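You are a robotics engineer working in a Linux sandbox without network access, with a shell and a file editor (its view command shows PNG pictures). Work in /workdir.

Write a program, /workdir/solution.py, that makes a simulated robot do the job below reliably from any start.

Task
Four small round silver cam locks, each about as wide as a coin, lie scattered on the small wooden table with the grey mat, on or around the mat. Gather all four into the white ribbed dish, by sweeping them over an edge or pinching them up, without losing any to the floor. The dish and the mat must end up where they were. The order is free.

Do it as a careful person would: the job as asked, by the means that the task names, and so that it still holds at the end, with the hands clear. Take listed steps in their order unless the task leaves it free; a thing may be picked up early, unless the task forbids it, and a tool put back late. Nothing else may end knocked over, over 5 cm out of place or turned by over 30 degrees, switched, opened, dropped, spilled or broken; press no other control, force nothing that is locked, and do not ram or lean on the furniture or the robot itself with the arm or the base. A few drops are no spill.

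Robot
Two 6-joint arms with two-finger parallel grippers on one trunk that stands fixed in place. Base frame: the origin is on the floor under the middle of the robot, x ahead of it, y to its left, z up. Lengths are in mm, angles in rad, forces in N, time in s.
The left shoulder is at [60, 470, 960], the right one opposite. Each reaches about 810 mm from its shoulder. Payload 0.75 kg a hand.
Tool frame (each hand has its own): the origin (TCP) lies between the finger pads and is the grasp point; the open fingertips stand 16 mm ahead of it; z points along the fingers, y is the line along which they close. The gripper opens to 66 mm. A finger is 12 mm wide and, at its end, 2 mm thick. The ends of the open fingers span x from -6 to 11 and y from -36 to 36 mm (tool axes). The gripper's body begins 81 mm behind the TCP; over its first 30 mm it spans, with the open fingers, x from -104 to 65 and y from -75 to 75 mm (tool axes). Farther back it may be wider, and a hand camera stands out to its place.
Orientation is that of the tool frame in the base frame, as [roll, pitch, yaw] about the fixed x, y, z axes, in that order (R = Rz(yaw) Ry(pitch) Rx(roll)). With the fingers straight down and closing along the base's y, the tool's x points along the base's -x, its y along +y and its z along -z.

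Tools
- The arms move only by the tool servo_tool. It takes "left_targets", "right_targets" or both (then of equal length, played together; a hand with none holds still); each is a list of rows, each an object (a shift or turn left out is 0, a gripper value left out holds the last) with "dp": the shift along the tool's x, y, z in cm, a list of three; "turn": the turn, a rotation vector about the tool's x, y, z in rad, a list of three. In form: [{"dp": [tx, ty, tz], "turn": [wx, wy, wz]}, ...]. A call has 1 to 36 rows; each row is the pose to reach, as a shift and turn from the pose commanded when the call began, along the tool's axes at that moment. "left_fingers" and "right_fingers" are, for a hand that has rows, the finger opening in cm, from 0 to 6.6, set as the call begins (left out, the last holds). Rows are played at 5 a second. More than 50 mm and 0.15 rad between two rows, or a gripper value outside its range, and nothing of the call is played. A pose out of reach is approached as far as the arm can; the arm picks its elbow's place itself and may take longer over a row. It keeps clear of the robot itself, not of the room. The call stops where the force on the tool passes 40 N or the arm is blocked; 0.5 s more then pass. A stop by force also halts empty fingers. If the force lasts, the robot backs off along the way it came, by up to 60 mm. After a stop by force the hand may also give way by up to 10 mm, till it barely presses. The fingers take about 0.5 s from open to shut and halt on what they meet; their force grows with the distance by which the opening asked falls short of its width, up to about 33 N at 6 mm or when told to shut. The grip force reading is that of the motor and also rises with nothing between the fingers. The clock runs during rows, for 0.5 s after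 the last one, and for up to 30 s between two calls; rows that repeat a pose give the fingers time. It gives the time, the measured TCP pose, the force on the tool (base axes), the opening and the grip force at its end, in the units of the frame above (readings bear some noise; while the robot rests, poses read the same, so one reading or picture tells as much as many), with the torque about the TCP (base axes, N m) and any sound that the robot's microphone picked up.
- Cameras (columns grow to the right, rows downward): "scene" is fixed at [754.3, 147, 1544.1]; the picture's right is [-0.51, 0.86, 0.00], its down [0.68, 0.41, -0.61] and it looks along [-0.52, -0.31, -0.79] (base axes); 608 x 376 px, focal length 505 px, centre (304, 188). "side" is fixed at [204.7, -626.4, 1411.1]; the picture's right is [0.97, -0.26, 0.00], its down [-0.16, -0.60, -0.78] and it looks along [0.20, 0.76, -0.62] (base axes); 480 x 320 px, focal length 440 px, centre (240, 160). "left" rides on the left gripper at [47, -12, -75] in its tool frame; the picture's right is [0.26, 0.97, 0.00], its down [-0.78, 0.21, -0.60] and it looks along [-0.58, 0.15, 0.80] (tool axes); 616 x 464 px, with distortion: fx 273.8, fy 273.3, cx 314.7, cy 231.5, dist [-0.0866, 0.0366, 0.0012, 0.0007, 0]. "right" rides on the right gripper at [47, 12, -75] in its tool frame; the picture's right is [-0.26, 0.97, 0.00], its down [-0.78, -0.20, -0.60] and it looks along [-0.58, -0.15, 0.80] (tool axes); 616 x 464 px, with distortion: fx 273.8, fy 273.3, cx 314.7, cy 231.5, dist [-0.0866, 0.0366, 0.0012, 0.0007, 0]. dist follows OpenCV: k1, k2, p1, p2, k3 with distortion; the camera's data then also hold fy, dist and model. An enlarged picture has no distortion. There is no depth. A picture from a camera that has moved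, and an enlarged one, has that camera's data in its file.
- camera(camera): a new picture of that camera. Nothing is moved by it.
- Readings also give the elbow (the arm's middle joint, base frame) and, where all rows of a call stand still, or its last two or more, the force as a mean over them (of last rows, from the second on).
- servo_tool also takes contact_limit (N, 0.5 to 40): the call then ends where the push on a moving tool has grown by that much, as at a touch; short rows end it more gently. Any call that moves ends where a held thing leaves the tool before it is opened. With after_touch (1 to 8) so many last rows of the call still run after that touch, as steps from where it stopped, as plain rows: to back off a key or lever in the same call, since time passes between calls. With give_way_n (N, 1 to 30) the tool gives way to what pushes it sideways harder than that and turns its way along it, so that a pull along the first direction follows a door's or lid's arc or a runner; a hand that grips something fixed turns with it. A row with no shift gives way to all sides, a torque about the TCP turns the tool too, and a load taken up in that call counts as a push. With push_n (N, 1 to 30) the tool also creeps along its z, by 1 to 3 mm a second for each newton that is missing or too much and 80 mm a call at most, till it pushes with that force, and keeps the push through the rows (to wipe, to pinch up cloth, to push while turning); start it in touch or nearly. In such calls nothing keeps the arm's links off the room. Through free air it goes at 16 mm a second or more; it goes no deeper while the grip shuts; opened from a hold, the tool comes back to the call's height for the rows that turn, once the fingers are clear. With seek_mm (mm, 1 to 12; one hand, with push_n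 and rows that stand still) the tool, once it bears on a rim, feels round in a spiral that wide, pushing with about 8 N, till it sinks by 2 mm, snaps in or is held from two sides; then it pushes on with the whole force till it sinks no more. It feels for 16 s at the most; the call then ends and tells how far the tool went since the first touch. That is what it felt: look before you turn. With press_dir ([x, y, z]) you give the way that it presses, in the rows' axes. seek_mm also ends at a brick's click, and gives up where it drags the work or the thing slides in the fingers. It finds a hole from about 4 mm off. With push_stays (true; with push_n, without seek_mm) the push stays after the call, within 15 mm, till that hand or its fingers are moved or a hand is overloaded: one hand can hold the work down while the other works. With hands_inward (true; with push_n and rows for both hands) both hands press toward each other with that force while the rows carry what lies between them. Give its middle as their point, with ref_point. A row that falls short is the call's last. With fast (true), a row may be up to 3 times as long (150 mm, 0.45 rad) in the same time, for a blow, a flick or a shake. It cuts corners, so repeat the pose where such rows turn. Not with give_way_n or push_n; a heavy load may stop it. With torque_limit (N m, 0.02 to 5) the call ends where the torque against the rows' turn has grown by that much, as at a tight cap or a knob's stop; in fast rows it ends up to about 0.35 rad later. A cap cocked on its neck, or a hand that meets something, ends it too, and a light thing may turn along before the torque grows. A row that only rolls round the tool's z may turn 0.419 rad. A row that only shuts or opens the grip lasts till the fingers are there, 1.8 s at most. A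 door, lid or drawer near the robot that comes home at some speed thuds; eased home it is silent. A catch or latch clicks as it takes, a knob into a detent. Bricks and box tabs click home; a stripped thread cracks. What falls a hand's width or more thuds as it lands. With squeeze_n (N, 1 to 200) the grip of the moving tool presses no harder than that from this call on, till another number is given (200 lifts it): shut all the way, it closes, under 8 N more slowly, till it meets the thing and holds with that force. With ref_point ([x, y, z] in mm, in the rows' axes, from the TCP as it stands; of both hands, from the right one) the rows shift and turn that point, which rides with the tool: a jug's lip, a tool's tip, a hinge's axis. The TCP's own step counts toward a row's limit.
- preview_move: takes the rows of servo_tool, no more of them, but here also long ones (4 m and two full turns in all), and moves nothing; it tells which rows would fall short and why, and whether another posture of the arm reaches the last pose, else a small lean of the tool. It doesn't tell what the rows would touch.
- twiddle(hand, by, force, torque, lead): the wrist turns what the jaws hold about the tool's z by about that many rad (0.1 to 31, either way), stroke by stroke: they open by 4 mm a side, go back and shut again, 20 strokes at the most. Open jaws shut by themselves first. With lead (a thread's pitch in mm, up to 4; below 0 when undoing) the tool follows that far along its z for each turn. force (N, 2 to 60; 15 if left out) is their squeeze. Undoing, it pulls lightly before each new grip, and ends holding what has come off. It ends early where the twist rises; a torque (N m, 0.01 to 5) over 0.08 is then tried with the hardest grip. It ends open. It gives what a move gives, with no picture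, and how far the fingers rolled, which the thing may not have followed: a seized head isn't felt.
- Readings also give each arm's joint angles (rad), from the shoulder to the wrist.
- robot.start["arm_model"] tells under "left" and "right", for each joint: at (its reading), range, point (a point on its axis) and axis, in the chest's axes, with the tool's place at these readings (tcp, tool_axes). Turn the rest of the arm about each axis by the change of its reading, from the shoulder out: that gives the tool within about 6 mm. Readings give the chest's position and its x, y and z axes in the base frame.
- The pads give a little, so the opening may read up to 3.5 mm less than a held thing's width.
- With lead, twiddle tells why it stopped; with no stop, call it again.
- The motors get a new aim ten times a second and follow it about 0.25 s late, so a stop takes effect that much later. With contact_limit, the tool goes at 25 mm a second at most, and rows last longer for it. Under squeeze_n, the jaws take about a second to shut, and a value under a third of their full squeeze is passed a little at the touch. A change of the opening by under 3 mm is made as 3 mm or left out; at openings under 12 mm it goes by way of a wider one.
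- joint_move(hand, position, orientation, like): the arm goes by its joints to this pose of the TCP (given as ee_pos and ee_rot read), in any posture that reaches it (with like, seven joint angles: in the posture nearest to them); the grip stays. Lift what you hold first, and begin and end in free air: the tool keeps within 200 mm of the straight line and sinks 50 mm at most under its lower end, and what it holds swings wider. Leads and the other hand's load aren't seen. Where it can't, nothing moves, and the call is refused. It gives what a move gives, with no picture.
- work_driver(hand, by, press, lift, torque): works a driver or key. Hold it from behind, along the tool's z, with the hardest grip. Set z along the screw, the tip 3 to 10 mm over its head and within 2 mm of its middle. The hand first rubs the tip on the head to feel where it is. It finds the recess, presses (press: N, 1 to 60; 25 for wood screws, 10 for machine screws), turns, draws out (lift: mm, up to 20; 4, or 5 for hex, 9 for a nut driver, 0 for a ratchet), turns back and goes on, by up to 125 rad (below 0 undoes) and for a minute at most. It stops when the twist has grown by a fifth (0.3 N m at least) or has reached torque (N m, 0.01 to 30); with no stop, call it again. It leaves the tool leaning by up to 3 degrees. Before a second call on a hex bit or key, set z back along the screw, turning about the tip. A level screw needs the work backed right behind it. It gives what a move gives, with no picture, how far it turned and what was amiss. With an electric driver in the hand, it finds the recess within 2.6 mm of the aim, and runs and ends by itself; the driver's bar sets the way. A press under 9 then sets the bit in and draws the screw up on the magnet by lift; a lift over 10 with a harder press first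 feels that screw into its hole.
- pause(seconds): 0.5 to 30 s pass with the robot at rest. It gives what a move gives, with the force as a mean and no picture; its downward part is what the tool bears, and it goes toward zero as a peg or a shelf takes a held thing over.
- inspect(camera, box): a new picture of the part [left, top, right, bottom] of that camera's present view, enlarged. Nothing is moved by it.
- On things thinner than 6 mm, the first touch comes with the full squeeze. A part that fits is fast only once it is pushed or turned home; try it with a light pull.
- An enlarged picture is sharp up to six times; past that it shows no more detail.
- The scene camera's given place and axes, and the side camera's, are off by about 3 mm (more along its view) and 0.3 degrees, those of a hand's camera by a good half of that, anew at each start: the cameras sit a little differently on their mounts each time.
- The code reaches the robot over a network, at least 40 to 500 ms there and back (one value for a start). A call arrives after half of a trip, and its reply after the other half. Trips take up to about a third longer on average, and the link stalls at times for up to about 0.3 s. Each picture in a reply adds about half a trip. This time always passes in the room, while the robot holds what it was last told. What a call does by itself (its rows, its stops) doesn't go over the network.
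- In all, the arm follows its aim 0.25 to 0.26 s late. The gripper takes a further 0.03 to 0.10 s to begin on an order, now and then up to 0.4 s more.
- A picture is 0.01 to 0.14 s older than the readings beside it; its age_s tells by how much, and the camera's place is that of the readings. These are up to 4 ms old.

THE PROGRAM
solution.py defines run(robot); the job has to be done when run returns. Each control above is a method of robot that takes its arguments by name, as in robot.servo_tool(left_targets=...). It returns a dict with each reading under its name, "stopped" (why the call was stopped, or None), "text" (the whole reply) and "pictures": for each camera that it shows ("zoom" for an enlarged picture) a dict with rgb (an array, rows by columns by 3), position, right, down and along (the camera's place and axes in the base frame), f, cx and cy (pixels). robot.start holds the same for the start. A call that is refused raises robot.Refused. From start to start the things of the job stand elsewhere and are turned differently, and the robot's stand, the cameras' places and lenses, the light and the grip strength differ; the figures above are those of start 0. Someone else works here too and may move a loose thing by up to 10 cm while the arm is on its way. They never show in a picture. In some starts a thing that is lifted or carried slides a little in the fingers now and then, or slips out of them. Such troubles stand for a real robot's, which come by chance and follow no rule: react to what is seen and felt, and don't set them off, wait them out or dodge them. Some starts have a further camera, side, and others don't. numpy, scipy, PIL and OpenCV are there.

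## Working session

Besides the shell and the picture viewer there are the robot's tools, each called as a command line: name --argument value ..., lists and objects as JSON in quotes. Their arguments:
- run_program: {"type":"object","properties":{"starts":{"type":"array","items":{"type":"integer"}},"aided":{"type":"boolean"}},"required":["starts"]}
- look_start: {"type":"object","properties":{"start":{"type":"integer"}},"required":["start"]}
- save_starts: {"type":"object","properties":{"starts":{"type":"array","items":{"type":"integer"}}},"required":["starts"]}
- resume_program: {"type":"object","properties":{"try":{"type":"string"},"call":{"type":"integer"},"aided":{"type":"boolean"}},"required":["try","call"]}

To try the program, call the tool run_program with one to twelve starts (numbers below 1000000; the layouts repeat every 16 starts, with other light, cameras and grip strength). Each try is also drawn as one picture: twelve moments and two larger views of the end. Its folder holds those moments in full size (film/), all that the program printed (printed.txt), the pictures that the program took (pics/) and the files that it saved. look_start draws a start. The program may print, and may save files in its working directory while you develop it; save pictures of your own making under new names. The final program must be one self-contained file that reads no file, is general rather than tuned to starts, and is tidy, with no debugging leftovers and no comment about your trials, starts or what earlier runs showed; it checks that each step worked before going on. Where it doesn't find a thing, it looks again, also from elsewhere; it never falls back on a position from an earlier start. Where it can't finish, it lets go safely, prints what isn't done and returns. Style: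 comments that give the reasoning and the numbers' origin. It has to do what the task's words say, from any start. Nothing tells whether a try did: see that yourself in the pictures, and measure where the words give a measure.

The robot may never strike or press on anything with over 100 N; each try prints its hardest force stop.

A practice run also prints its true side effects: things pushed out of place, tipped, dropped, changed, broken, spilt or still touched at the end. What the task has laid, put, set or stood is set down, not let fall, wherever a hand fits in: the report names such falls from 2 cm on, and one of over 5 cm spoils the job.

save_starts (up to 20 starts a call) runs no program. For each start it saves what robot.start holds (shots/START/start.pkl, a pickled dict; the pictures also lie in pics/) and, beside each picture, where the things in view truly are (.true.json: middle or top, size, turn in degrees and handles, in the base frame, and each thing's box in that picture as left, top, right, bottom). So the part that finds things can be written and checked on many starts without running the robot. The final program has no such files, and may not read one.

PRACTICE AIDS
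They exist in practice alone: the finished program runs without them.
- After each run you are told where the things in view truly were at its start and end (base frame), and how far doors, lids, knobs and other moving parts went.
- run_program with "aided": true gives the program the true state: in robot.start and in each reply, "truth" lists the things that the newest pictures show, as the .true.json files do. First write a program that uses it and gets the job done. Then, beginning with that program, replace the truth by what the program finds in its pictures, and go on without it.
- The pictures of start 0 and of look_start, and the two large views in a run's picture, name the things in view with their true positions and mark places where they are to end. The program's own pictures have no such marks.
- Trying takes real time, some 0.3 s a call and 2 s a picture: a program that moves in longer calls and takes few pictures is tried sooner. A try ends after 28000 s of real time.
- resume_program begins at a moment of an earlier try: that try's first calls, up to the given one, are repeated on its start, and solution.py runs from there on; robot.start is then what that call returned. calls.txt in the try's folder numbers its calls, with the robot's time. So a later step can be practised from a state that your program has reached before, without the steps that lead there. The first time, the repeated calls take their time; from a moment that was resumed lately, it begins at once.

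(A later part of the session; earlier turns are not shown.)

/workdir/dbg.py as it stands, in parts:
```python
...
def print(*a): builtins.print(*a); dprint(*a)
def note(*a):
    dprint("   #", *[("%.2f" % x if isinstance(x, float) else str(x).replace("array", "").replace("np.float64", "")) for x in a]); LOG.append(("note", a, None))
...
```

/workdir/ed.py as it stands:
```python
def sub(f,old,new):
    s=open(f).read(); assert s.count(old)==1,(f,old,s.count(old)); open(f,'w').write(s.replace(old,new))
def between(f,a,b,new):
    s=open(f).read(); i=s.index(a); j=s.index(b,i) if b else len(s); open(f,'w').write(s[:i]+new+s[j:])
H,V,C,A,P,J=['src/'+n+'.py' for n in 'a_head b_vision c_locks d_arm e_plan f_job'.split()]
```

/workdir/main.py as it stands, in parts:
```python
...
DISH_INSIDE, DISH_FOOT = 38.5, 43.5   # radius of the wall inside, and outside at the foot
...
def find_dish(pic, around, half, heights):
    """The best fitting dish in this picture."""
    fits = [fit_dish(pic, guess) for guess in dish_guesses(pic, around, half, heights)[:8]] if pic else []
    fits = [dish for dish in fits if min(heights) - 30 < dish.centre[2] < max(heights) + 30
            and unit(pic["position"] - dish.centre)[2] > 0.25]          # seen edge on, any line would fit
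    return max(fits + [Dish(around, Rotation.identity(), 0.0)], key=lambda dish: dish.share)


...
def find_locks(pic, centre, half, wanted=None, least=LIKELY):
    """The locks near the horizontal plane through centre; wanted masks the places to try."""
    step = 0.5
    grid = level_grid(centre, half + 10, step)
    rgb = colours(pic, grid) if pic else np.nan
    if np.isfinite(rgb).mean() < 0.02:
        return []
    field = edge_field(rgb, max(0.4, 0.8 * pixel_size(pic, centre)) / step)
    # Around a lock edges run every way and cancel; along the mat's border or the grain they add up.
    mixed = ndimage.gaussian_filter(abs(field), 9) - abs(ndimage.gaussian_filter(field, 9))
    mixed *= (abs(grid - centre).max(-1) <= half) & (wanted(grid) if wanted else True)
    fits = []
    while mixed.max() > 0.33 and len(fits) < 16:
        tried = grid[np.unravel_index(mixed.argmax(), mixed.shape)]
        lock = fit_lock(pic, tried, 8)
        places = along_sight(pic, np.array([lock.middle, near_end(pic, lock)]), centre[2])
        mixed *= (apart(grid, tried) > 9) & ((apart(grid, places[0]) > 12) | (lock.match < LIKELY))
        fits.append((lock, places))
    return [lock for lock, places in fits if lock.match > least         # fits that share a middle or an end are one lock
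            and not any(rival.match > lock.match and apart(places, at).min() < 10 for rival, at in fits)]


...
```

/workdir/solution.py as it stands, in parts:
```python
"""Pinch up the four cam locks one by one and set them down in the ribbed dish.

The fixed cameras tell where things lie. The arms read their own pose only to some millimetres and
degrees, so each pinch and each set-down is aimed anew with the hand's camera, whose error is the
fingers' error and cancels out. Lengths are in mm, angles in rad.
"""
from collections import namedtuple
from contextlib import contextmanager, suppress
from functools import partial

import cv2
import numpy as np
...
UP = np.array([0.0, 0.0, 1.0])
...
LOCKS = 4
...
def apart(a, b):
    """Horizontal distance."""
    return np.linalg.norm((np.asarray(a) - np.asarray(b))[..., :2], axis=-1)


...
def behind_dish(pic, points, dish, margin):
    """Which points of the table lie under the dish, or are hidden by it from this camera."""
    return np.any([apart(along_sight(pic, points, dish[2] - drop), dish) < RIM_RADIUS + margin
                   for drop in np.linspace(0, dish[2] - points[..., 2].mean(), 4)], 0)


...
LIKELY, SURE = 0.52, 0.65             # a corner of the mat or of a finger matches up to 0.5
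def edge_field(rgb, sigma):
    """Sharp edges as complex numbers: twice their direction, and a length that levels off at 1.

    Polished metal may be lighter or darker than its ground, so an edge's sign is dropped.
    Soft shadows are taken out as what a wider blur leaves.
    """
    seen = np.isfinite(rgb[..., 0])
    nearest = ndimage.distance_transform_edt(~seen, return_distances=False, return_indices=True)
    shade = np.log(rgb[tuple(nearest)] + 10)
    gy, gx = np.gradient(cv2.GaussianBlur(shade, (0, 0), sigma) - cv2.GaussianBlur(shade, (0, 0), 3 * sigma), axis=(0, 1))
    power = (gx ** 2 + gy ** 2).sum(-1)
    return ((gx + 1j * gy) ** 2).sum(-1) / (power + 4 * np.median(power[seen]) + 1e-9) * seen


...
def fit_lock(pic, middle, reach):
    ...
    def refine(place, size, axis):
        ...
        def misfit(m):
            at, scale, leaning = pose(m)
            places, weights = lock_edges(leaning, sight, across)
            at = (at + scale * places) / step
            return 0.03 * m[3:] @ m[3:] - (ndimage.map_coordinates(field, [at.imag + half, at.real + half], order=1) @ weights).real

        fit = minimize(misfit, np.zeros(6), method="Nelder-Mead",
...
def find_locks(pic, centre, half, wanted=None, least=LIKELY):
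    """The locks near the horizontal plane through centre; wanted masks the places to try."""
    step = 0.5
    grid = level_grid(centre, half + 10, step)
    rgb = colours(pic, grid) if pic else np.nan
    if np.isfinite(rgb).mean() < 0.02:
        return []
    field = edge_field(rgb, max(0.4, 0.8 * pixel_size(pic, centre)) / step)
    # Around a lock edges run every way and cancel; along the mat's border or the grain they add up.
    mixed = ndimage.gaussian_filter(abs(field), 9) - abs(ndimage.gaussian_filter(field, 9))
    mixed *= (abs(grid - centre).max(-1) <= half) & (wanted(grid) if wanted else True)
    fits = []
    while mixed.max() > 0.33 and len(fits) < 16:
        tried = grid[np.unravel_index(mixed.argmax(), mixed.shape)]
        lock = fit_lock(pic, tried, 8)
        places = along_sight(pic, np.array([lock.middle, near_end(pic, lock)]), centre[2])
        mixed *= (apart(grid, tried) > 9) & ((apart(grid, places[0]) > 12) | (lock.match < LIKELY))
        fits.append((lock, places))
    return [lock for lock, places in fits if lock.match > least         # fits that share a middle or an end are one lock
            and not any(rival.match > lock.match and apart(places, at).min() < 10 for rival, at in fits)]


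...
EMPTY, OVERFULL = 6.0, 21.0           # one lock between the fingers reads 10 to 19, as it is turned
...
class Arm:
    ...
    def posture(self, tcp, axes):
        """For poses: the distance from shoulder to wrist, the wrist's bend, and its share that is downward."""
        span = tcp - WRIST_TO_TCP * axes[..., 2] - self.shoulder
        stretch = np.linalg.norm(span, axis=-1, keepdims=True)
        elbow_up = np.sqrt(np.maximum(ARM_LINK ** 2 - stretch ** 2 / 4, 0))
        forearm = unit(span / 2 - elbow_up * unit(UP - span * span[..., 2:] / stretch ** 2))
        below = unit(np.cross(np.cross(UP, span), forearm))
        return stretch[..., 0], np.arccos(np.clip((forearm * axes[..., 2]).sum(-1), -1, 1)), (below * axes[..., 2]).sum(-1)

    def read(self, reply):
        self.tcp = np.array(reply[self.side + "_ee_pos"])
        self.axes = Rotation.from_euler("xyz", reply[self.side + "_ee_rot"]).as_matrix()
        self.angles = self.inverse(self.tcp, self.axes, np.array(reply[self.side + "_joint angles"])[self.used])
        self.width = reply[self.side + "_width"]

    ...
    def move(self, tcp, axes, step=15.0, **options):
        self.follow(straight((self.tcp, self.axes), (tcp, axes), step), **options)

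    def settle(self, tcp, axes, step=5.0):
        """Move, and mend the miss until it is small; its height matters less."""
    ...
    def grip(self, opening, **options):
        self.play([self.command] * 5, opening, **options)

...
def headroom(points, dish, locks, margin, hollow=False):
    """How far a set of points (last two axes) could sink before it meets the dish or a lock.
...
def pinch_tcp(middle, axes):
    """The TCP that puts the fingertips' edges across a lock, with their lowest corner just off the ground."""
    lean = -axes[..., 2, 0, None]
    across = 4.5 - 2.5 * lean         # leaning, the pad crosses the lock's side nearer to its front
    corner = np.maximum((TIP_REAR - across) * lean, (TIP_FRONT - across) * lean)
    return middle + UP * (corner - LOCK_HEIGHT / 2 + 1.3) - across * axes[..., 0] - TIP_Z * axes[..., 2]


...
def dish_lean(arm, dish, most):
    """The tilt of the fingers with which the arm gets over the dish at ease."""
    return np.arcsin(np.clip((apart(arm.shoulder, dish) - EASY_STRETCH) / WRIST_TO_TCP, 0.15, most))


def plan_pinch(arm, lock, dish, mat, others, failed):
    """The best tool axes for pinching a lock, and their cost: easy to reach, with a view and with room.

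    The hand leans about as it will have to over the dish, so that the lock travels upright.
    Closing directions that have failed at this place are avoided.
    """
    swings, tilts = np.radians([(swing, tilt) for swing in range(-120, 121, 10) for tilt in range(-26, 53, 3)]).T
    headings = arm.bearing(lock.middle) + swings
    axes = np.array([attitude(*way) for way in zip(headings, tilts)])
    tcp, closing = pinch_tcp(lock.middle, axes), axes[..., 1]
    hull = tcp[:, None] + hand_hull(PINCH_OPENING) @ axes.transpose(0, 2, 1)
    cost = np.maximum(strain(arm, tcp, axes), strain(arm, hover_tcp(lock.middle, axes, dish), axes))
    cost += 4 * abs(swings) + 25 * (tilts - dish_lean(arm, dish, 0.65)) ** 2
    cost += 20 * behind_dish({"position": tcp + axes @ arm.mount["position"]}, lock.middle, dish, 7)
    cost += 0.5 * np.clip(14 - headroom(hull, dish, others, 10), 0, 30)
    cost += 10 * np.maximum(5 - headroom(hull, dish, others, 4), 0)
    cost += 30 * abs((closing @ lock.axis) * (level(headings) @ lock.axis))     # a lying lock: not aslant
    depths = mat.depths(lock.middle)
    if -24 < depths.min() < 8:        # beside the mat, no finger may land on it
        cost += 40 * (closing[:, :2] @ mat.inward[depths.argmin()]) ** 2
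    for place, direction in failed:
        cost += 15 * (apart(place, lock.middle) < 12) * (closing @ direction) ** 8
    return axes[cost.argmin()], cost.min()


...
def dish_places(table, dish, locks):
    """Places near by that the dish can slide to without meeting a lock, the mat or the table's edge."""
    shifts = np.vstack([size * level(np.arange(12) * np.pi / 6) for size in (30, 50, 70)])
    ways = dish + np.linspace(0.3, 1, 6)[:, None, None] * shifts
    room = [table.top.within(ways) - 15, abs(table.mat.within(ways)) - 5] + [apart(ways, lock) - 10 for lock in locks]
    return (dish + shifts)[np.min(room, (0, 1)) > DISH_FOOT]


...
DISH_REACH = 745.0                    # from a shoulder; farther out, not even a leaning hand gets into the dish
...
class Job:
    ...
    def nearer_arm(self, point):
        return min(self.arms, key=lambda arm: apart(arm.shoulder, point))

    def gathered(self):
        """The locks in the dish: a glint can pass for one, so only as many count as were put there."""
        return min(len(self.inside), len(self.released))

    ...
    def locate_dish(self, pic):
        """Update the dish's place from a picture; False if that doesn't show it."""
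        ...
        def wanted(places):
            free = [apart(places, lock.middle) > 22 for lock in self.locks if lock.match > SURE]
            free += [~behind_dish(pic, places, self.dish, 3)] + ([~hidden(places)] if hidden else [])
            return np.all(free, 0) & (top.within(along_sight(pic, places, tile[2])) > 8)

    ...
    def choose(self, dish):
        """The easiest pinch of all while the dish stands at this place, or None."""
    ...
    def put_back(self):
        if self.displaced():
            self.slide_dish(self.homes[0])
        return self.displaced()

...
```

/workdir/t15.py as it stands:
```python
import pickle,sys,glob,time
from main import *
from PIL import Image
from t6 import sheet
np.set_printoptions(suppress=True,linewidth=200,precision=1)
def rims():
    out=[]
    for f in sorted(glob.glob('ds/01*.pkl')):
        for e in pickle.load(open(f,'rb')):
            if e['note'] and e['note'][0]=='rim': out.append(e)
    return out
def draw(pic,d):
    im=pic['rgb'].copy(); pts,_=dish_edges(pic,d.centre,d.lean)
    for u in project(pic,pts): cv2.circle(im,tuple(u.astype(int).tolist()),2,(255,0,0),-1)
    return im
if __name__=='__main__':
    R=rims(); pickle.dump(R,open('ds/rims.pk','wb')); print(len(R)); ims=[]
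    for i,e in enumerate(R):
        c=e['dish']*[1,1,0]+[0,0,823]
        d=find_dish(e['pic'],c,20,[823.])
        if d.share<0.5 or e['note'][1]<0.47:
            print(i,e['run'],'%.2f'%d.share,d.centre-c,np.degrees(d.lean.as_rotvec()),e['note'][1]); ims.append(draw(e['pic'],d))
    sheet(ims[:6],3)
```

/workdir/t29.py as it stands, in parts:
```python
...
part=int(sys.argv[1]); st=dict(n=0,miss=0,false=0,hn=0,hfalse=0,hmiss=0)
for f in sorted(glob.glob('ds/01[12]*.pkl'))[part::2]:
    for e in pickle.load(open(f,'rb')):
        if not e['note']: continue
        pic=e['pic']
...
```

```bash
cd /workdir; cat > build.sh <<'EOF'
#!/bin/bash
# build.sh [dbg.py ...]: concatenates src into main.py, and into solution.py (with wrappers, or else without the notes)
cd /workdir; cat src/[a-y]_*.py > main.py
if [ -n "$1" ]; then cat main.py $@ > solution.py; else grep -v '^ *note(' main.py > solution.py; fi
EOF
./build.sh; wc solution.py; awk 'length>120{print FILENAME": "FNR": "length}' solution.py; sed -n '/^# -* job/,$p' solution.py
```

```text
 1111  7571 58360 solution.py
solution.py: 278: 122
solution.py: 351: 132
solution.py: 387: 121
solution.py: 475: 123
solution.py: 893: 121
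solution.py: 1061: 121
solution.py: 1103: 121
# --------------------------------------------------------------------------------------------- job

MOST_ROUNDS = 16                      # four locks, and room for some that are moved or slip
DISH_REACH = 745.0                    # from a shoulder; farther out, not even a leaning hand gets into the dish
TILE = 180.0                          # a part of the table that one enlarged picture shows well enough

Choice = namedtuple("Choice", "arm lock axes cost")


class Job:
    def __init__(self, robot):
        self.robot = robot
        self.arms = [Arm(robot, side) for side in ("left", "right")]
        self.fixed = [name for name in ("scene", "side") if name in robot.start["pictures"]]
        self.dish = self.table = None
        self.homes = []               # where the dish stood each time it was slid away
        self.locks = []               # seen on the table
        self.inside = []              # seen in the dish, from its middle
        self.released = []            # where locks were let go, from the dish's middle
        self.failed = []              # (place, closing direction) of pinches that came to nothing

    def nearer_arm(self, point):
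        return min(self.arms, key=lambda arm: apart(arm.shoulder, point))

    def gathered(self):
        """The locks in the dish: a glint can pass for one, so only as many count as were put there."""
        return min(len(self.inside), len(self.released))

    # Looking

    def picture(self, camera):
        return self.robot.camera(camera=camera)["pictures"][camera]

    @contextmanager
    def hand_over(self, point, distance):
        """Hold the nearer hand's camera over a point for a while."""
        arm = self.nearer_arm(point)
        arm.move(*plan_look(arm, point, distance), 25, tune=False, fingers=66)
        yield arm
        arm.park()

    def locate_dish(self, pic):
        """Update the dish's place from a picture; False if that doesn't show it."""
        if self.dish is None:       # anywhere that the arms could work, at any table's height
            dish = find_dish(pic, np.array([500.0, 0, 0]), 400, np.arange(660, 1000, 30))
        else:
            dish = find_dish(pic, self.dish, 140, [self.dish[2]])
        if dish.share > 0.55:
            self.dish = dish.centre if self.dish is None else at_height(dish.centre, self.dish[2])
        return dish.share > 0.55

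    def search_dish(self):
        """Look for the dish with the hands' cameras, from high above the space that the arms reach."""
        for y in (-100, 100, -300, 300):
            with self.hand_over(np.array([520.0, y, 800]), 340) as arm:
                pic = self.picture(arm.side)
            if self.locate_dish(pic):
                return True
        return False

    def count_inside(self, zoom):
        """Add the locks that a camera shows in the dish."""
        pic = zoom(self.dish - 15 * UP, 62)
        dish = find_dish(pic, self.dish, 30, [self.dish[2]])
        if dish.share > 0.4:
            floor = dish.centre - dish.lean.apply((DISH_DEPTH - LOCK_HEIGHT / 2) * UP)
            locks = find_locks(pic, floor, DISH_INSIDE, lambda places: apart(places, floor) < DISH_INSIDE - 3)
            seen = [dish.lean.inv().apply(along_sight(pic, lock.middle, floor[2]) - dish.centre) for lock in locks]
            self.inside = seen + [place for place in self.inside if all(apart(place, other) > 10 for other in seen)]

    def look_into_dish(self):
        with self.hand_over(self.dish - 15 * UP, 200) as arm:
            self.count_inside(arm.zoom)

    def scan(self, zoom, tile, top, hidden=None):
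        """Add the locks that a camera shows on one tile; top is the table's outline in that camera's view."""
        def wanted(places):
            free = [apart(places, lock.middle) > 22 for lock in self.locks if lock.match > SURE]
            free += [~behind_dish(pic, places, self.dish, 3)] + ([~hidden(places)] if hidden else [])
            return np.all(free, 0) & (top.within(along_sight(pic, places, tile[2])) > 8)

        centre = tile + (MAT_THICKNESS + LOCK_HEIGHT / 2) * UP
        pic = zoom(centre, 0.73 * TILE) if top and top.within(tile) > -0.7 * TILE else None
        for lock in find_locks(pic, centre, TILE / 2 + 8, wanted, 0.42):
            ground = self.table.ground(along_sight(pic, lock.middle, centre[2]))
            middle = along_sight(pic, lock.middle, ground + LOCK_HEIGHT / 2)
            if lock.match < SURE:
                lock = fit_lock(zoom(middle, 20), middle, 6)
            if lock.match > LIKELY and top.within(along_sight(pic, middle, tile[2])) > 8:   # not a bolt in the floor
                twins = [other for other in self.locks if apart(other.middle, middle) < 12]
                self.locks = [other for other in self.locks if apart(other.middle, middle) >= 12]
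                self.locks.append(max(twins + [lock._replace(middle=middle)], key=lambda twin: twin.match))

    def scan_by_hand(self, arm, tile):
        """The same with a hand's camera. From so high its lean is worth 30 mm; the dish's place tells it."""
        view, turn = self.picture(arm.side), Rotation.identity()
        dish = find_dish(view, self.dish, 45, [self.dish[2]])
        if dish.share > 0.4:
            turn = Rotation.align_vectors([self.dish - view["position"]], [dish.centre - view["position"]])[0]
        view = turned(view, turn)
        self.scan(lambda point, half: turned(enlarge(self.robot, arm.side, view, point, half), turn),
                  tile, self.table.extend(view, self.dish),
                  lambda places: meets_finger(arm, (places - view["position"]) @ turn.as_matrix()))

    def survey(self):
        """Find the dish, the locks in it and those on the table; False if there is no dish."""
        views = [self.picture(name) for name in self.fixed]
        zooms = [partial(enlarge, self.robot, name, view) for name, view in zip(self.fixed, views)]
        if not (any(map(self.locate_dish, views)) or self.search_dish()):
            return False
        self.table = self.table or Table(self.dish)
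        tops = [self.table.extend(view, self.dish) for view in views]
        self.locks, self.inside = [], []
        self.count_inside(zooms[0])
        if len(self.inside) < len(self.released):       # the wall hides a strip of the floor
            self.look_into_dish()
        for zoom, top in zip(zooms, tops):
            for tile in self.table.tiles(TILE):
                found = sum(lock.match > SURE for lock in self.locks)
                if found + self.gathered() < LOCKS or (not found and zoom is zooms[0]):    # the table must show clear
                    self.scan(zoom, tile, top)
        self.locks.sort(key=lambda lock: -lock.match)   # a doubtful one counts only for one that is missing
        self.locks = [lock for rank, lock in enumerate(self.locks, self.gathered()) if lock.match > SURE or rank < LOCKS]
        return True

    def search_table(self):
        """Go over the table with the hands' cameras, for a lock that the fixed cameras don't show."""
        if len(self.released) <= len(self.inside) < LOCKS:
            self.look_into_dish()
        done = []
        while self.gathered() < LOCKS and not self.choose(self.dish):
            tiles = [tile for tile in self.table.tiles(TILE) if all(apart(tile, other) > TILE / 3 for other in done)]
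            if not tiles:
                return None
            done.append(tiles[0])
            with self.hand_over(tiles[0], 330) as arm:
                self.scan_by_hand(arm, tiles[0])
        return self.choose(self.dish)

    def track(self, arm, lock):
        """Measure a lock anew from near by. While the dish hides it, the last measure stands."""
        pic = arm.zoom(lock.middle, 21)
        seen = fit_lock(pic, lock.middle, 10)
        if seen.match > LIKELY and abs(seen.middle[2] - lock.middle[2]) < 12:
            return seen
        if pic and behind_dish(pic, lock.middle, self.dish, 10):
            return lock
        raise Interrupted("the lock is no longer in its place")

    def aim_at_dish(self, arm):
        """Where the dish is in the terms of a hand that hovers over it."""
        dish = find_dish(arm.zoom(self.dish - 15 * UP, 65), self.dish, 20, [self.dish[2]])
        centre = arm.tcp + dish.lean.inv().apply(dish.centre - arm.tcp)
        if dish.share < 0.35 or np.linalg.norm(centre - self.dish) > 25:
            any(self.locate_dish(self.picture(name)) for name in [arm.side] + self.fixed)
            raise Interrupted("the dish is not where it was seen")
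        return centre

    # Handling

    def choose(self, dish):
        """The easiest pinch of all while the dish stands at this place, or None."""
        best = None
        for lock in self.locks:
            tries = sum(apart(place, lock.middle) < 12 for place, _ in self.failed)
            others = [other.middle for other in self.locks if other is not lock]
            for arm in self.arms if tries < (4 if lock.match > SURE else 2) else []:
                axes, cost = plan_pinch(arm, lock, dish, self.table.mat, others, self.failed)
                # Far from its shoulder a hand can't go deep into the dish, or can only pass the lock on.
                distance = apart(arm.shoulder, dish)
                cost += 90 if distance > DISH_REACH else 0.35 * max(distance - 620, 0)
                cost += 200 * max(SURE - lock.match, 0)
                if cost < (best.cost if best else IMPOSSIBLE / 4):
                    best = Choice(arm, lock, axes, cost)
        return best

    def approach(self, arm, lock, axes):
        """Hover over a lock and plan the pinch by the hand's own picture; returns the lock and the axes."""
        arm.move(hover_tcp(lock.middle, axes, self.dish), axes, 22, fingers=PINCH_OPENING)
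        seen = [other for other in find_locks(arm.zoom(lock.middle, 45), lock.middle, 35)
                if abs(other.middle[2] - lock.middle[2]) < 22 and apart(other.middle, self.dish) > RIM_RADIUS]
        if not seen:
            raise Interrupted("the lock is not where it was seen")
        seen.sort(key=lambda other: apart(other.middle, lock.middle))
        # A shift of up to 18 mm is the hand's own error; the plan is made in the fixed cameras' terms.
        error = (seen[0].middle - lock.middle) * (1, 1, 0)
        error *= 18 / max(np.linalg.norm(error), 18)
        mended = [other._replace(middle=other.middle - error) for other in seen]
        self.locks = mended[1:] + [other for other in self.locks
                                   if other is not lock and apart(other.middle, mended[0].middle) > 10]
        others, lock = [other.middle for other in self.locks], seen[0]
        axes, cost = plan_pinch(arm, mended[0], self.dish, self.table.mat, others, self.failed)
        if cost > IMPOSSIBLE / 4:
            raise Interrupted("there is no room to pinch the lock")
        if np.linalg.norm(turn_between(arm.axes, axes)) > 0.12:
            arm.move(hover_tcp(lock.middle, axes, self.dish), axes, 22)
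        return lock, axes

    def pinch(self, arm, lock, axes):
        """Take a lock between the fingertips; returns how it sits there."""
        arm.move(pinch_tcp(lock.middle, axes) + 26 * UP, axes, 10)
        lock = self.track(arm, lock)
        for _ in range(3):
            arm.settle(pinch_tcp(lock.middle, axes) + 13 * UP, axes)
            arm.lower(pinch_tcp(lock.middle, axes), axes)
            lock = self.track(arm, lock)
            miss = (arm.tcp - pinch_tcp(lock.middle, axes)) @ np.array([np.cross(axes[:, 1], UP), axes[:, 1], UP]).T
            if abs(miss[0]) < 2.5 and abs(miss[1]) < 5 and miss[2] < 3:       # a pad is 10 mm wide
                break
        held = Held((lock.middle - arm.tcp) @ arm.axes * (1, 0, 1), lock.axis @ arm.axes, UP @ arm.axes)
        arm.grip(0, squeeze_n=20)
        if not EMPTY < arm.width < OVERFULL:
            raise Interrupted("the fingers didn't close on one lock")
        return held

    def carry(self, arm, held, tcp, axes):
        """Take the held lock to just over the things at this pose."""
        locks = [lock.middle for lock in self.locks]
        arm.follow(plan_carry(laden_hull(held), (arm.tcp, arm.axes), (tcp, axes), self.dish, locks))
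        if arm.width < EMPTY:
            raise Interrupted("the lock has slipped out")

    def deliver(self, arm, held):
        """Take the held lock over the rim and down into the dish."""
        inside = self.inside + (self.released if len(self.inside) < len(self.released) else [])
        inside = [self.dish + place for place in inside]
        tcp, axes = plan_release(arm, held, *dish_spots(self.dish, inside), self.dish, inside)
        self.carry(arm, held, tcp, axes)
        centre = self.aim_at_dish(arm)
        tcp = tcp + centre - self.dish
        arm.settle(at_height(tcp, max(tcp[2] + 12, arm.tcp[2] - CARRY + 4)), axes)
        if arm.tcp[2] > tcp[2] + 17:
            arm.settle(tcp + 12 * UP, axes)
        arm.lower(tcp, axes)
        self.released.append(at_height(arm.tcp + arm.axes @ held.middle - centre, LOCK_HEIGHT / 2 - DISH_DEPTH))

    def set_aside(self, arm, held):
        """Take the held lock down to a free place on the table where either hand can get it."""
        locks = [lock.middle for lock in self.locks]
        spots = table_spots(self.table, self.dish, locks, [each.shoulder for each in self.arms])
        tcp, axes = plan_release(arm, held, *spots, self.dish, locks)
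        self.carry(arm, held, tcp, axes)
        arm.move(tcp - 5 * UP, axes, 4, tune=False)     # that height is known to about 5 mm

    def rise(self, arm):
        """Straight up until the fingertips are well over the rim; the way up is always free."""
        if self.dish is not None and arm.tcp[2] < self.dish[2] + TRAVEL:
            arm.insist(at_height(arm.tcp, self.dish[2] + TRAVEL + TIP_Z + 5), arm.axes, 8)

    def gather(self, arm, lock, axes):
        """One lock from the table into the dish. The fingers are empty afterwards."""
        try:
            held = self.pinch(arm, *self.approach(arm, lock, axes))
        except Interrupted:
            self.failed.append((lock.middle, arm.axes[:, 1]))
            arm.grip(PINCH_OPENING)
            raise
        for bring in [self.deliver] * 3 * bool(apart(arm.shoulder, self.dish) <= DISH_REACH) + [self.set_aside] * 3:
            try:
                bring(arm, held)
                break
            except Interrupted as why:
                print(why)
            if not arm.holds():
                return
        arm.grip(max(RELEASE_OPENING, arm.width + 6))

    def slide_dish(self, place):
        """Take the dish by its wall and slide it to a place; the next look tells where it got to."""
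        arm = self.nearer_arm(self.dish)
        tcp, axes = plan_hold(arm, self.dish, place)
        arm.move(tcp + (TRAVEL + TIP_Z) * UP, axes, 22, fingers=PINCH_OPENING)
        tcp = tcp + self.aim_at_dish(arm) - self.dish
        arm.settle(tcp + 20 * UP, axes)
        arm.lower(tcp, axes)
        try:
            arm.grip(0, squeeze_n=20)
            if not 2 < arm.width < 10:                  # the wall reads 5 to 6
                raise Interrupted("the fingers didn't close on the dish's wall")
            arm.settle(tcp + place - self.dish, axes)
        finally:
            arm.grip(PINCH_OPENING)

    def make_room(self):
        """Slide the dish away from a lock that has come to lie too close to it; False if that is no help."""
        if len(self.homes) >= 2 or all(apart(lock.middle, self.dish) > 110 for lock in self.locks):
            return False
        self.failed = []
        options = [(choice.cost + apart(place, self.dish), place)
                   for place in dish_places(self.table, self.dish, [lock.middle for lock in self.locks])
                   if apart(self.nearer_arm(place).shoulder, place) < DISH_REACH - 10 and (choice := self.choose(place))]
        if options:
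            self.homes.append(self.dish)
            self.slide_dish(min(options, key=lambda option: option[0])[1])
        return bool(options)

    def displaced(self):
        return bool(self.homes) and apart(self.dish, self.homes[0]) > 8        # a slide is good to about 5 mm

    # The whole job

    def collect(self):
        """One step toward having all locks in the dish; False if there is none left to take."""
        choice = self.choose(self.dish) or self.search_table()
        if choice:
            self.gather(*choice[:3])
        return bool(choice) or self.make_room()

    def put_back(self):
        if self.displaced():
            self.slide_dish(self.homes[0])
        return self.displaced()

    def repeat(self, step, most):
        """Repeat a step with a new look each time, so that things which were moved or have slipped are found again."""
        for rounds_left in range(most, -1, -1):
            try:
                for arm in self.arms:
                    self.rise(arm)
                    arm.park()
                if not (self.survey() and rounds_left and step()):
                    return
            except (Interrupted, self.robot.Refused) as why:
                print(why)

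    def work(self):
        self.repeat(self.collect, MOST_ROUNDS)
        if self.homes:
            self.repeat(self.put_back, 3)
        if self.dish is None:
            print("Not done: the dish was not found.")
        elif len(self.inside) < LOCKS or any(lock.match > SURE for lock in self.locks):
            print(f"Not done: {len(self.inside)} of {LOCKS} cam locks show in the dish, {len(self.locks)} on the table.")
        elif self.displaced():
            print("Not done: the cam locks are in the dish, but the dish is not back in its place.")
        else:
            print("All four cam locks are in the dish.")


def run(robot):
    Job(robot).work()
```

```bash
cd /workdir; cat > e6.py <<'EOF'
from ed import *
between(H,'"""Pinch up','from collections','''"""Pinch up the four cam locks one by one and set them down in the ribbed dish.

The job goes in rounds: park the arms, look, take the easiest lock. So a lock that was moved or has
slipped is simply found again, and the last look is the proof that all four are in. Only where a
lock has come to lie tight against the dish is the dish slid aside, and back at the end.

The fixed cameras tell where things lie. The arms read their own pose only to some millimetres and
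degrees, so each pinch and each set-down is aimed anew with the hand's camera, whose error is the
fingers' error and cancels out. Lengths are in mm, angles in rad.
"""
''')
sub(C,'''    gy, gx = np.gradient(cv2.GaussianBlur(shade, (0, 0), sigma) - cv2.GaussianBlur(shade, (0, 0), 3 * sigma), axis=(0, 1))
''','''    sharp = cv2.GaussianBlur(shade, (0, 0), sigma) - cv2.GaussianBlur(shade, (0, 0), 3 * sigma)
    gy, gx = np.gradient(sharp, axis=(0, 1))
''')
sub(C,'''            return 0.03 * m[3:] @ m[3:] - (ndimage.map_coordinates(field, [at.imag + half, at.real + half], order=1) @ weights).real
''','''            shown = ndimage.map_coordinates(field, [at.imag + half, at.real + half], order=1)
            return 0.03 * m[3:] @ m[3:] - (shown @ weights).real
''')
sub(C,'''    return [lock for lock, places in fits if lock.match > least         # fits that share a middle or an end are one lock
''','''    # Fits that share a middle or an end are one lock.
    return [lock for lock, places in fits if lock.match > least
''')
sub(C,'''    mixed *= (abs(grid - centre).max(-1) <= half) & (wanted(grid) if wanted else True)
''','''    mixed *= (abs(grid - centre).max(-1) <= half) & (wanted(grid) if wanted else True)
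''')
sub(A,'''        return stretch[..., 0], np.arccos(np.clip((forearm * axes[..., 2]).sum(-1), -1, 1)), (below * axes[..., 2]).sum(-1)
''','''        bend = np.arccos(np.clip((forearm * axes[..., 2]).sum(-1), -1, 1))
        return stretch[..., 0], bend, (below * axes[..., 2]).sum(-1)
''')
sub(P,'''    cost += 4 * abs(swings) + 25 * (tilts - dish_lean(arm, dish, 0.65)) ** 2
    cost += 20 * behind_dish({"position": tcp + axes @ arm.mount["position"]}, lock.middle, dish, 7)
    cost += 0.5 * np.clip(14 - headroom(hull, dish, others, 10), 0, 30)
    cost += 10 * np.maximum(5 - headroom(hull, dish, others, 4), 0)
''','''    cost += 4 * abs(swings) + 25 * (tilts - dish_lean(arm, dish, 0.65)) ** 2
    cost += 20 * behind_dish({"position": tcp + axes @ arm.mount["position"]}, lock.middle, dish, 7)
    cost += 0.5 * np.clip(14 - headroom(hull, dish, others, 10), 0, 30)         # ample room is welcome,
    cost += 10 * np.maximum(5 - headroom(hull, dish, others, 4), 0)             # room for the aim's error a must
''')
sub(P,'''    """The tilt of the fingers with which the arm gets over the dish at ease."""''',
      '''    """The fingers' tilt with which the arm gets over the dish at ease; most limits its sine."""''')
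sub(J,'''        self.locks.sort(key=lambda lock: -lock.match)   # a doubtful one counts only for one that is missing
        self.locks = [lock for rank, lock in enumerate(self.locks, self.gathered()) if lock.match > SURE or rank < LOCKS]
''','''        # A doubtful one counts only for one that is missing.
        ranked = enumerate(sorted(self.locks, key=lambda lock: -lock.match), self.gathered())
        self.locks = [lock for rank, lock in ranked if lock.match > SURE or rank < LOCKS]
''')
sub(J,'''            any(self.locate_dish(self.picture(name)) for name in [arm.side] + self.fixed)
''','''            for camera in [arm.side] + self.fixed:
                if self.locate_dish(self.picture(camera)):
                    break
''')
sub(J,'''        if dish.share < 0.35 or np.linalg.norm(centre - self.dish) > 25:
''','''        if dish.share < 0.35 or np.linalg.norm(centre - self.dish) > 25:        # more than the hand can be off
''')
sub(J,'''        arm.grip(0, squeeze_n=20)
        if not EMPTY''','''        arm.grip(0, squeeze_n=SQUEEZE)
        if not EMPTY''')
sub(J,'''            arm.grip(0, squeeze_n=20)
''','''            arm.grip(0, squeeze_n=SQUEEZE)
''')
sub(J,'''TILE = 180.0 ''','''SQUEEZE = 20.0                        # N; firm, and the jaws shut gently enough not to flick a lock away
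TILE = 180.0 ''')
sub(J,'''        tcp = tcp + centre - self.dish
        arm.settle(at_height''','''        tcp = tcp + centre - self.dish
        # Get the aim right above the rim, and again before the last bit: inside there is little room.
        arm.settle(at_height''')
sub(J,'''        arm.move(pinch_tcp(lock.middle, axes) + 26 * UP, axes, 10)
''','''        arm.move(pinch_tcp(lock.middle, axes) + 26 * UP, axes, 10)              # two locks' heights up
''')
sub(J,'''        for bring in [self.deliver] * 3 * bool(apart(arm.shoulder, self.dish) <= DISH_REACH) + [self.set_aside] * 3:
''','''        # What this hand can't get into the dish, it sets down for another go, or for the other hand.
        deliveries = 3 if apart(arm.shoulder, self.dish) <= DISH_REACH else 0
        for bring in [self.deliver] * deliveries + [self.set_aside] * 3:
''')
between(J,'''        if len(self.homes) >= 2 or''','''        if options:''','''        locks = [lock.middle for lock in self.locks]
        if len(self.homes) >= 2 or all(apart(lock, self.dish) > 110 for lock in locks):     # a leaning hand's need
            return False
        self.failed, options = [], []
        for place in dish_places(self.table, self.dish, locks):
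            choice = self.choose(place)
            if choice and apart(self.nearer_arm(place).shoulder, place) < DISH_REACH - 10:
                options.append((choice.cost + apart(place, self.dish), place))
''')
sub(J,'''    def put_back(self):
''','''    def put_back(self):
        """Slide the dish to where it stood; False if it is there already."""
''')
sub(J,'''"""Repeat a step with a new look each time, so that things which were moved or have slipped are found again."""''',
      '''"""Repeat a step until it has nothing left to do, with the hands clear and a new look before and after."""''')
sub(J,'''            print(f"Not done: {len(self.inside)} of {LOCKS} cam locks show in the dish, {len(self.locks)} on the table.")''',
      '''            print(f"Not done: {len(self.inside)} cam locks show in the dish, and {len(self.locks)} on the table.")''')
EOF
python3 e6.py; ./build.sh; awk 'length>120{print FILENAME": "FNR": "length}' solution.py; python3 - <<'EOF'
import ast
src=open('/workdir/solution.py').read(); t=ast.parse(src)
names={n.id for n in ast.walk(t) if isinstance(n,ast.Name) and isinstance(n.ctx,ast.Load)}|{n.attr for n in ast.walk(t) if isinstance(n,ast.Attribute) and isinstance(n.ctx,ast.Load)}
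for n in ast.walk(t):
    if isinstance(n,(ast.FunctionDef,ast.ClassDef)) and n.name not in names and not n.name.startswith('__'): print('unused def',n.name)
    if isinstance(n,ast.Name) and isinstance(n.ctx,ast.Store) and n.id not in names and n.id!='_': print('unused',n.id,n.lineno)
    if isinstance(n,ast.Attribute) and isinstance(n.ctx,ast.Store) and n.attr not in names: print('unused attr',n.attr)
    if isinstance(n,ast.alias) and (n.asname or n.name) not in names: print('unused import',n.name)
for f in ast.walk(t):
    if isinstance(f,ast.FunctionDef):
        L={n.id for n in ast.walk(f) if isinstance(n,ast.Name) and isinstance(n.ctx,ast.Load)}
        S={n.id for n in ast.walk(f) if isinstance(n,ast.Name) and isinstance(n.ctx,ast.Store)}|{a.arg for a in f.args.args}
        if S-L-{'_','self'}: print(f.name,S-L)
EOF
cat > exp_blind.py <<'EOF'

# ---- practice experiment: the fixed cameras' first pictures show nothing, no side camera
_picture = Job.picture
def picture(self, camera):
    pic = _picture(self, camera)
    if self.dish is None and camera in self.fixed: pic = dict(pic, rgb=pic["rgb"] * 0 + 90)
    return pic
Job.picture = picture
_init = Job.__init__
def init(self, robot):
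    _init(self, robot); self.fixed = ["scene"]
Job.__init__ = init
EOF
./build.sh dbg.py exp_blind.py
```

```text
unused def run
```

run_program --starts '[210,211]' --aided true

```text
start 210: the program ran to its end; ended at 550 s after 229 calls; force stops 0; side effects: none; picture: runs/018_start210/film.png
truly, at the start (base frame, mm): cam lock middle [540.0, -66.0, 794.0], turned -90.0 degrees; ramekin middle [470.0, -186.0, 803.0], turned 0.0 degrees; cam lock middle [500.0, -6.0, 794.0], turned -90.0 degrees; cam lock middle [450.0, -66.0, 794.0], turned -90.0 degrees; cam lock middle [410.0, -6.0, 794.0], turned -90.0 degrees; heatproof iron mat middle [500.0, -26.0, 784.0], turned -90.0 degrees; lift platform middle [529.0, -96.0, 760.0], slid to -0.0 (shut 0.0, open 500.0)
truly, at the end (base frame, mm): cam lock middle [475.0, -208.0, 794.0], turned -101.0 degrees; ramekin middle [470.0, -186.0, 803.0], turned 0.0 degrees; cam lock middle [472.0, -190.0, 795.0], turned 29.0 degrees; cam lock middle [484.0, -180.0, 794.0], turned -103.0 degrees; cam lock middle [461.0, -180.0, 794.0], turned -125.0 degrees; heatproof iron mat middle [501.0, -26.0, 784.0], turned -90.0 degrees; lift platform middle [529.0, -96.0, 760.0], slid to -0.0 (shut 0.0, open 500.0)
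truly, parts that move: lift platform slides from 0 (shut) to 500 (open) mm: -0 at the start, -0 to -0 on the way, -0 at the end; cabinet lift crank turns from 0 (shut) to 360 (open) degrees: -0 at the start, -0 to -0 on the way, -0 at the end
the lock is no longer in its place
Not done: 3 cam locks show in the dish, and 0 on the table.

start 211: the program ran to its end; ended at 294 s after 129 calls; force stops 0; side effects: none; picture: runs/018_start211/film.png
truly, at the start (base frame, mm): cam lock middle [590.0, 10.0, 794.0], turned -90.0 degrees; ramekin middle [520.0, -110.0, 803.0], turned 0.0 degrees; cam lock middle [550.0, 70.0, 794.0], turned -90.0 degrees; cam lock middle [500.0, 10.0, 794.0], turned -90.0 degrees; cam lock middle [460.0, 70.0, 794.0], turned -90.0 degrees; heatproof iron mat middle [550.0, 50.0, 784.0], turned -90.0 degrees; lift platform middle [579.0, -20.0, 760.0], slid to -0.0 (shut 0.0, open 500.0)
truly, at the end (base frame, mm): cam lock middle [522.0, -116.0, 794.0], turned -105.0 degrees; ramekin middle [520.0, -110.0, 803.0], turned 0.0 degrees; cam lock middle [503.0, -107.0, 794.0], turned -63.0 degrees; cam lock middle [527.0, -93.0, 794.0], turned -83.0 degrees; cam lock middle [536.0, -121.0, 794.0], turned -124.0 degrees; heatproof iron mat middle [550.0, 50.0, 784.0], turned -90.0 degrees
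truly, parts that move: lift platform slides from 0 (shut) to 500 (open) mm: -0 at the start, -0 to -0 on the way, -0 at the end; cabinet lift crank turns from 0 (shut) to 360 (open) degrees: -0 at the start, -0 to -0 on the way, -0 at the end
All four cam locks are in the dish.
```

```bash
cd /workdir; grep -E "# (inside|release)" runs/018_start210/dbg.txt | sed -E 's/[()]//g; s/ +/ /g' | cut -c1-200; cat > t35.py <<'EOF'
import pickle,sys,numpy as np,cv2
exec(open('main.py').read())
ims=[]
for d in sys.argv[1:]:
    L=pickle.load(open(d+'/log.pkl','rb'))
    idx=[i for i,e in enumerate(L) if e[0]=='note' and e[1][0]=='inside'][-2:]
    for i in idx:
        pic=L[i-1][2]['pictures']['zoom']; ims.append(cv2.resize(pic['rgb'],(600,420)))
cv2.imwrite('v/m.png',np.vstack([np.hstack(ims[i:i+2]) for i in range(0,len(ims),2)])[...,::-1])
EOF
python3 t35.py runs/018_start210 runs/017_start204
```

```text
 # inside 0.79 []
 # inside 1.00 []
 # release [ 12.8 7.7 -26.6] 1.67
 # inside 0.79 []
 # inside 0.96 [[ 13., 6., -30.], 1.03]
 # inside 0.79 []
 # inside 0.97 [[ 13., 6., -30.], 1.04]
 # release [ -8.3 8. -27.3] 0.22
 # inside 0.79 []
 # inside 0.99 [[ 13., 6., -30.], 1.04, [-10., 6., -30.], 0.97]
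 # release [ 8. -12.5 -26.6] 0.84
 # inside 0.77 [[ 4., -19., -30.], 1.0]
 # inside 0.97 [[ 4., -20., -31.], 1.08, [ 13., 6., -30.], 1.02, [-10., 6., -30.], 0.93]
 # inside 0.96 [[ 4., -20., -31.], 1.08, [ 13., 6., -30.], 1.04, [-10., 6., -30.], 0.93]
 # release [ -0.6 -7. -16.3] 11.77
 # inside 0.80 [[ 5., -22., -30.], 0.76]
 # inside 0.99 [[ 5., -22., -31.], 1.06, [ 13., 7., -30.], 1.03, [-10., 6., -30.], 0.95]
```

View /workdir/v/m.png

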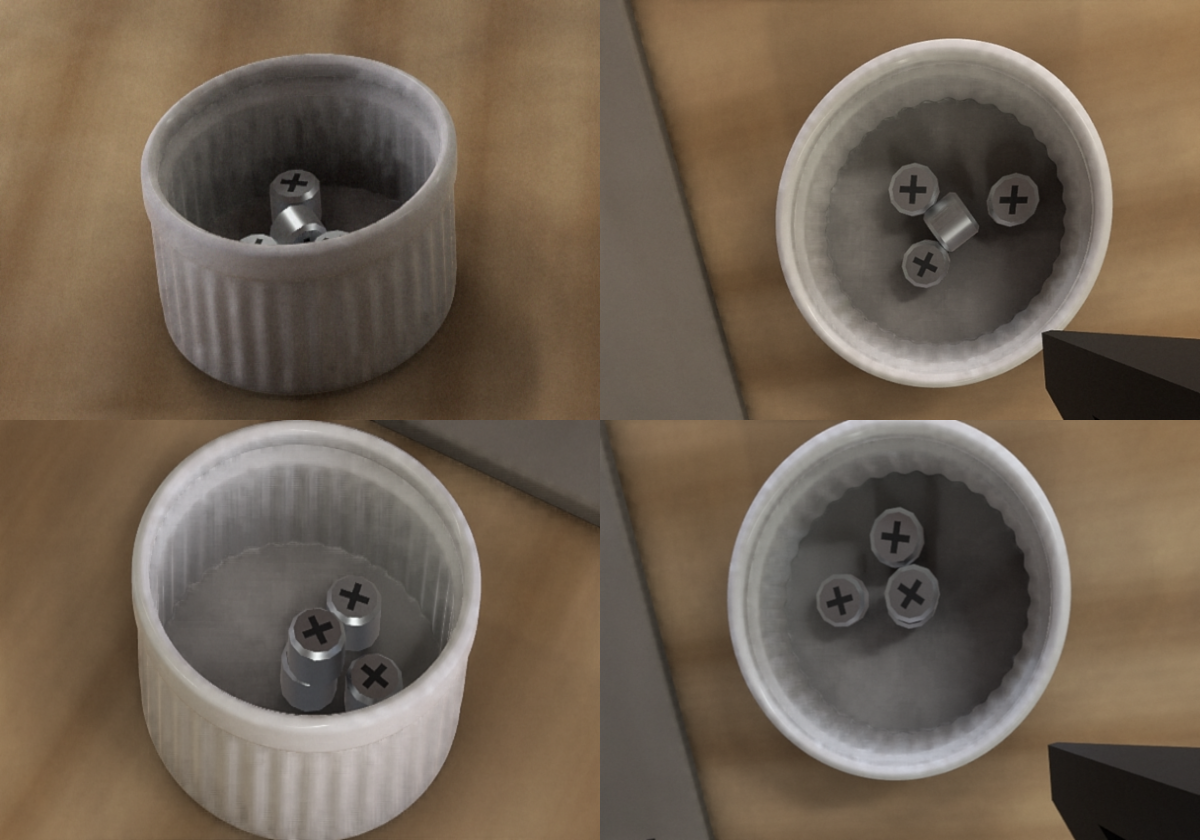

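```bash
cd /workdir; cat > t36.py <<'EOF'
import pickle,sys,numpy as np,cv2
exec(open('main.py').read())
np.set_printoptions(suppress=True,precision=2)
L=pickle.load(open('runs/018_start210/log.pkl','rb'))
i=[i for i,e in enumerate(L) if e[0]=='note' and e[1][0]=='inside'][-1]
pic=L[i-1][2]['pictures']['zoom']; D=np.array([470,-186,824.])
dish=find_dish(pic,D,30,[824]); floor=dish.centre-dish.lean.apply(30*UP)
_f=fit_lock; _w=weigh_face
def weigh_face(pic,lock):
    r=_w(pic,lock)
    if r.match==0: print('    zeroed',round(lock.match,2),lock.middle-floor,lock.axis)
    return r
def fit_lock(pic,m,reach):
    r=_f(pic,m,reach); print(m-floor,'->',r.middle-floor,r.axis,round(r.match,2)); return r
find_locks(pic,floor,DISH_INSIDE,lambda p:apart(p,floor)<DISH_INSIDE-3)
print('direct'); fit_lock(pic,floor+(1,-4,1),5)
EOF
python3 t36.py
```

```text
[  4. -24.   0.] -> [  4.94 -22.11   3.37] [0.04 0.04 1.  ] 1.06
[10.  4.  0.] -> [13.32  6.59  1.44] [-0.02 -0.01  1.  ] 1.02
[-10.    6.5   0. ] -> [-9.69  5.74  0.55] [ 0.04 -0.03  1.  ] 0.95
[1.5 0.5 0. ] -> [ 2.04 -3.57  7.82] [-0.49  0.87  0.03] 0.75
[ -4.5 -14.    0. ] -> [  2.24 -19.08  14.14] [ 0.49 -0.24  0.84] 0.66
[ 1.5 10.   0. ] -> [-6.64  7.22 -2.95] [-0.6  -0.24  0.77] 0.65
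direct
[ 1. -4.  1.] -> [ 1.95 -3.61  7.21] [-0.49  0.87  0.01] 0.71
```

```bash
cd /workdir; ls ds | wc -l; cat ds.py | head -30; ./build.sh dbg.py; (timeout 550 python3 t29.py 0 > o0.txt 2>&1 &  timeout 550 python3 t29.py 1 > o1.txt 2>&1; wait); cut -c1-170 o0.txt o1.txt
```

```text
31
# collect zoom pictures with truth from aided runs: ds.py run_dirs...
import pickle,sys,os,numpy as np,hashlib
os.makedirs('ds',exist_ok=True)
for d in sys.argv[1:]:
    L=pickle.load(open(d+'/log.pkl','rb')); out=[]; seen=set(); known={}
    for i,(n,a,r) in enumerate(L):
        if n=='inspect' and 'truth' in r:
            pic=r['pictures']['zoom']; T=[(np.array(o['centre']),o['tilt']) for o in r['truth'] if o['name']=='cam lock']
            dish=[np.array(o['centre']) for o in r['truth'] if o['name']=='ramekin']
            key=(a['camera'],tuple(np.round(np.array(a['box'])/6)),tuple(np.round(pic['position']/5)),tuple(sorted(tuple(np.round(t[0]/4)) for t in T)))
            if key in seen: continue
            seen.add(key)
            nxt=[e[1] for e in L[i+1:i+2] if e[0]=='note']
            out.append(dict(cam=a['camera'],pic=pic,locks=T,dish=dish[0] if dish else None,i=i,note=nxt[0] if nxt else None,run=os.path.basename(d)))
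    pickle.dump(out,open('ds/'+os.path.basename(d)+'.pkl','wb')); print(d,len(out))
{'n': 191, 'miss': 30, 'false': 0, 'hn': 39, 'hfalse': 0, 'hmiss': 2}
inside 011_start12 153 scene false [array([  4.5,  -5.3, -30. ])] 3 3
hover 012_start209 275 [(array([ 0.4,  0.3, -0.6]), np.float64(0.72), array([1., 0., 0.]))]
{'n': 159, 'miss': 13, 'false': 1, 'hn': 35, 'hfalse': 1, 'hmiss': 1}
```

```bash
cd /workdir; python3 - <<'EOF'
from ed import *
sub(C,'''    # Fits that share a middle or an end are one lock.
''','''    # Fits that share a middle or an end are one lock; of two that touch, the ends are a radius apart at least.
''')
sub(C,'''apart(places, at).min() < 10 for rival, at in fits)]''','''any(apart(places, at) < (10, 7)) for rival, at in fits)]''')
EOF
./build.sh dbg.py; python3 ds.py runs/01[3-8]_start* > /dev/null; sed -i "s#ds/01\[12\]\*.pkl#ds/01*.pkl#; s/if not e\['note'\]: continue/if not e['note'] or (len(sys.argv)>2 and e['note'][0]!=sys.argv[2]): continue/" t29.py; (timeout 570 python3 t29.py 0 inside > o0.txt 2>&1 &  timeout 570 python3 t29.py 1 inside > o1.txt 2>&1; wait); cut -c1-170 o0.txt o1.txt
```

```text
inside 012_start200 96 scene false [array([ 17.9,  -3. , -29.7])] 3 2
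inside 013_start214 253 scene false [array([ -2.5,  -8.3, -30.1])] 2 2
inside 013_start214 381 scene false [array([ -2.4,  -8.2, -30.1])] 2 2
inside 013_start214 589 scene false [array([ -3.9,  -7.9, -30.1])] 3 4
inside 016_start213 148 right false [array([ 10.4, -30.4, -30.6])] 3 2
inside 016_start213 191 right false [array([ 10.4, -30.1, -30.5])] 3 2
inside 017_start201 185 scene false [array([ -5.3, -11.7, -30. ])] 3 4
inside 017_start204 248 right false [] 3 4
{'n': 416, 'miss': 60, 'false': 7, 'hn': 0, 'hfalse': 0, 'hmiss': 0}
inside 010_start8 103 scene false [array([ -0.1, -18.7, -29.9])] 3 3
inside 011_start12 153 scene false [array([  4.5,  -5.3, -30. ])] 3 3
inside 013_start213 200 right false [array([ 16. , -27.5, -30.6])] 4 3
inside 013_start213 238 right false [array([-17.9, -25. , -29.7])] 4 3
inside 013_start213 270 right false [array([ 13.4, -28.8, -30.5])] 4 3
inside 013_start215 595 scene false [array([  9.6,   9.3, -29.9])] 4 4
inside 013_start218 246 right false [] 2 3
inside 013_start218 260 right false [] 2 3
inside 013_start218 284 right false [] 2 3
inside 013_start218 343 right false [] 2 3
inside 013_start218 408 right false [] 2 3
inside 013_start218 438 right false [] 2 3
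inside 015_start213 144 right false [array([-16.7, -25.8, -29.8])] 3 2
inside 017_start202 346 scene false [array([ 10.2,  -1.3, -30. ])] 3 4
{'n': 429, 'miss': 50, 'false': 8, 'hn': 0, 'hfalse': 0, 'hmiss': 0}
```

```bash
cd /workdir; python3 - <<'EOF'
from ed import *
sub(C,'''    # Fits that share a middle or an end are one lock; of two that touch, the ends are a radius apart at least.
''','''    # Fits that share a middle or an end are one lock; even of two that touch, the ends are over a radius apart.
''')
sub(C,'''< (10, 7))''','''< (10, 8))''')
EOF
./build.sh dbg.py; (timeout 570 python3 t29.py 0 inside > o0.txt 2>&1 &  timeout 570 python3 t29.py 1 inside > o1.txt 2>&1; wait); cut -c1-170 o0.txt o1.txt | grep -v "start21[38] [0-9]* right"
```

```text
inside 012_start200 96 scene false [array([ 17.9,  -3. , -29.7])] 3 2
inside 013_start214 253 scene false [array([ -2.5,  -8.3, -30.1])] 2 2
inside 013_start214 381 scene false [array([ -2.4,  -8.2, -30.1])] 2 2
inside 013_start214 589 scene false [array([ -3.9,  -7.9, -30.1])] 3 4
inside 017_start201 185 scene false [array([ -5.3, -11.7, -30. ])] 3 4
inside 017_start204 248 right false [] 3 4
{'n': 416, 'miss': 62, 'false': 7, 'hn': 0, 'hfalse': 0, 'hmiss': 0}
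inside 010_start8 103 scene false [array([ -0.1, -18.7, -29.9])] 3 3
inside 011_start12 153 scene false [array([  4.5,  -5.3, -30. ])] 3 3
inside 013_start215 595 scene false [array([  9.6,   9.3, -29.9])] 4 4
inside 017_start202 346 scene false [array([ 10.2,  -1.3, -30. ])] 3 4
{'n': 429, 'miss': 50, 'false': 8, 'hn': 0, 'hfalse': 0, 'hmiss': 0}
```

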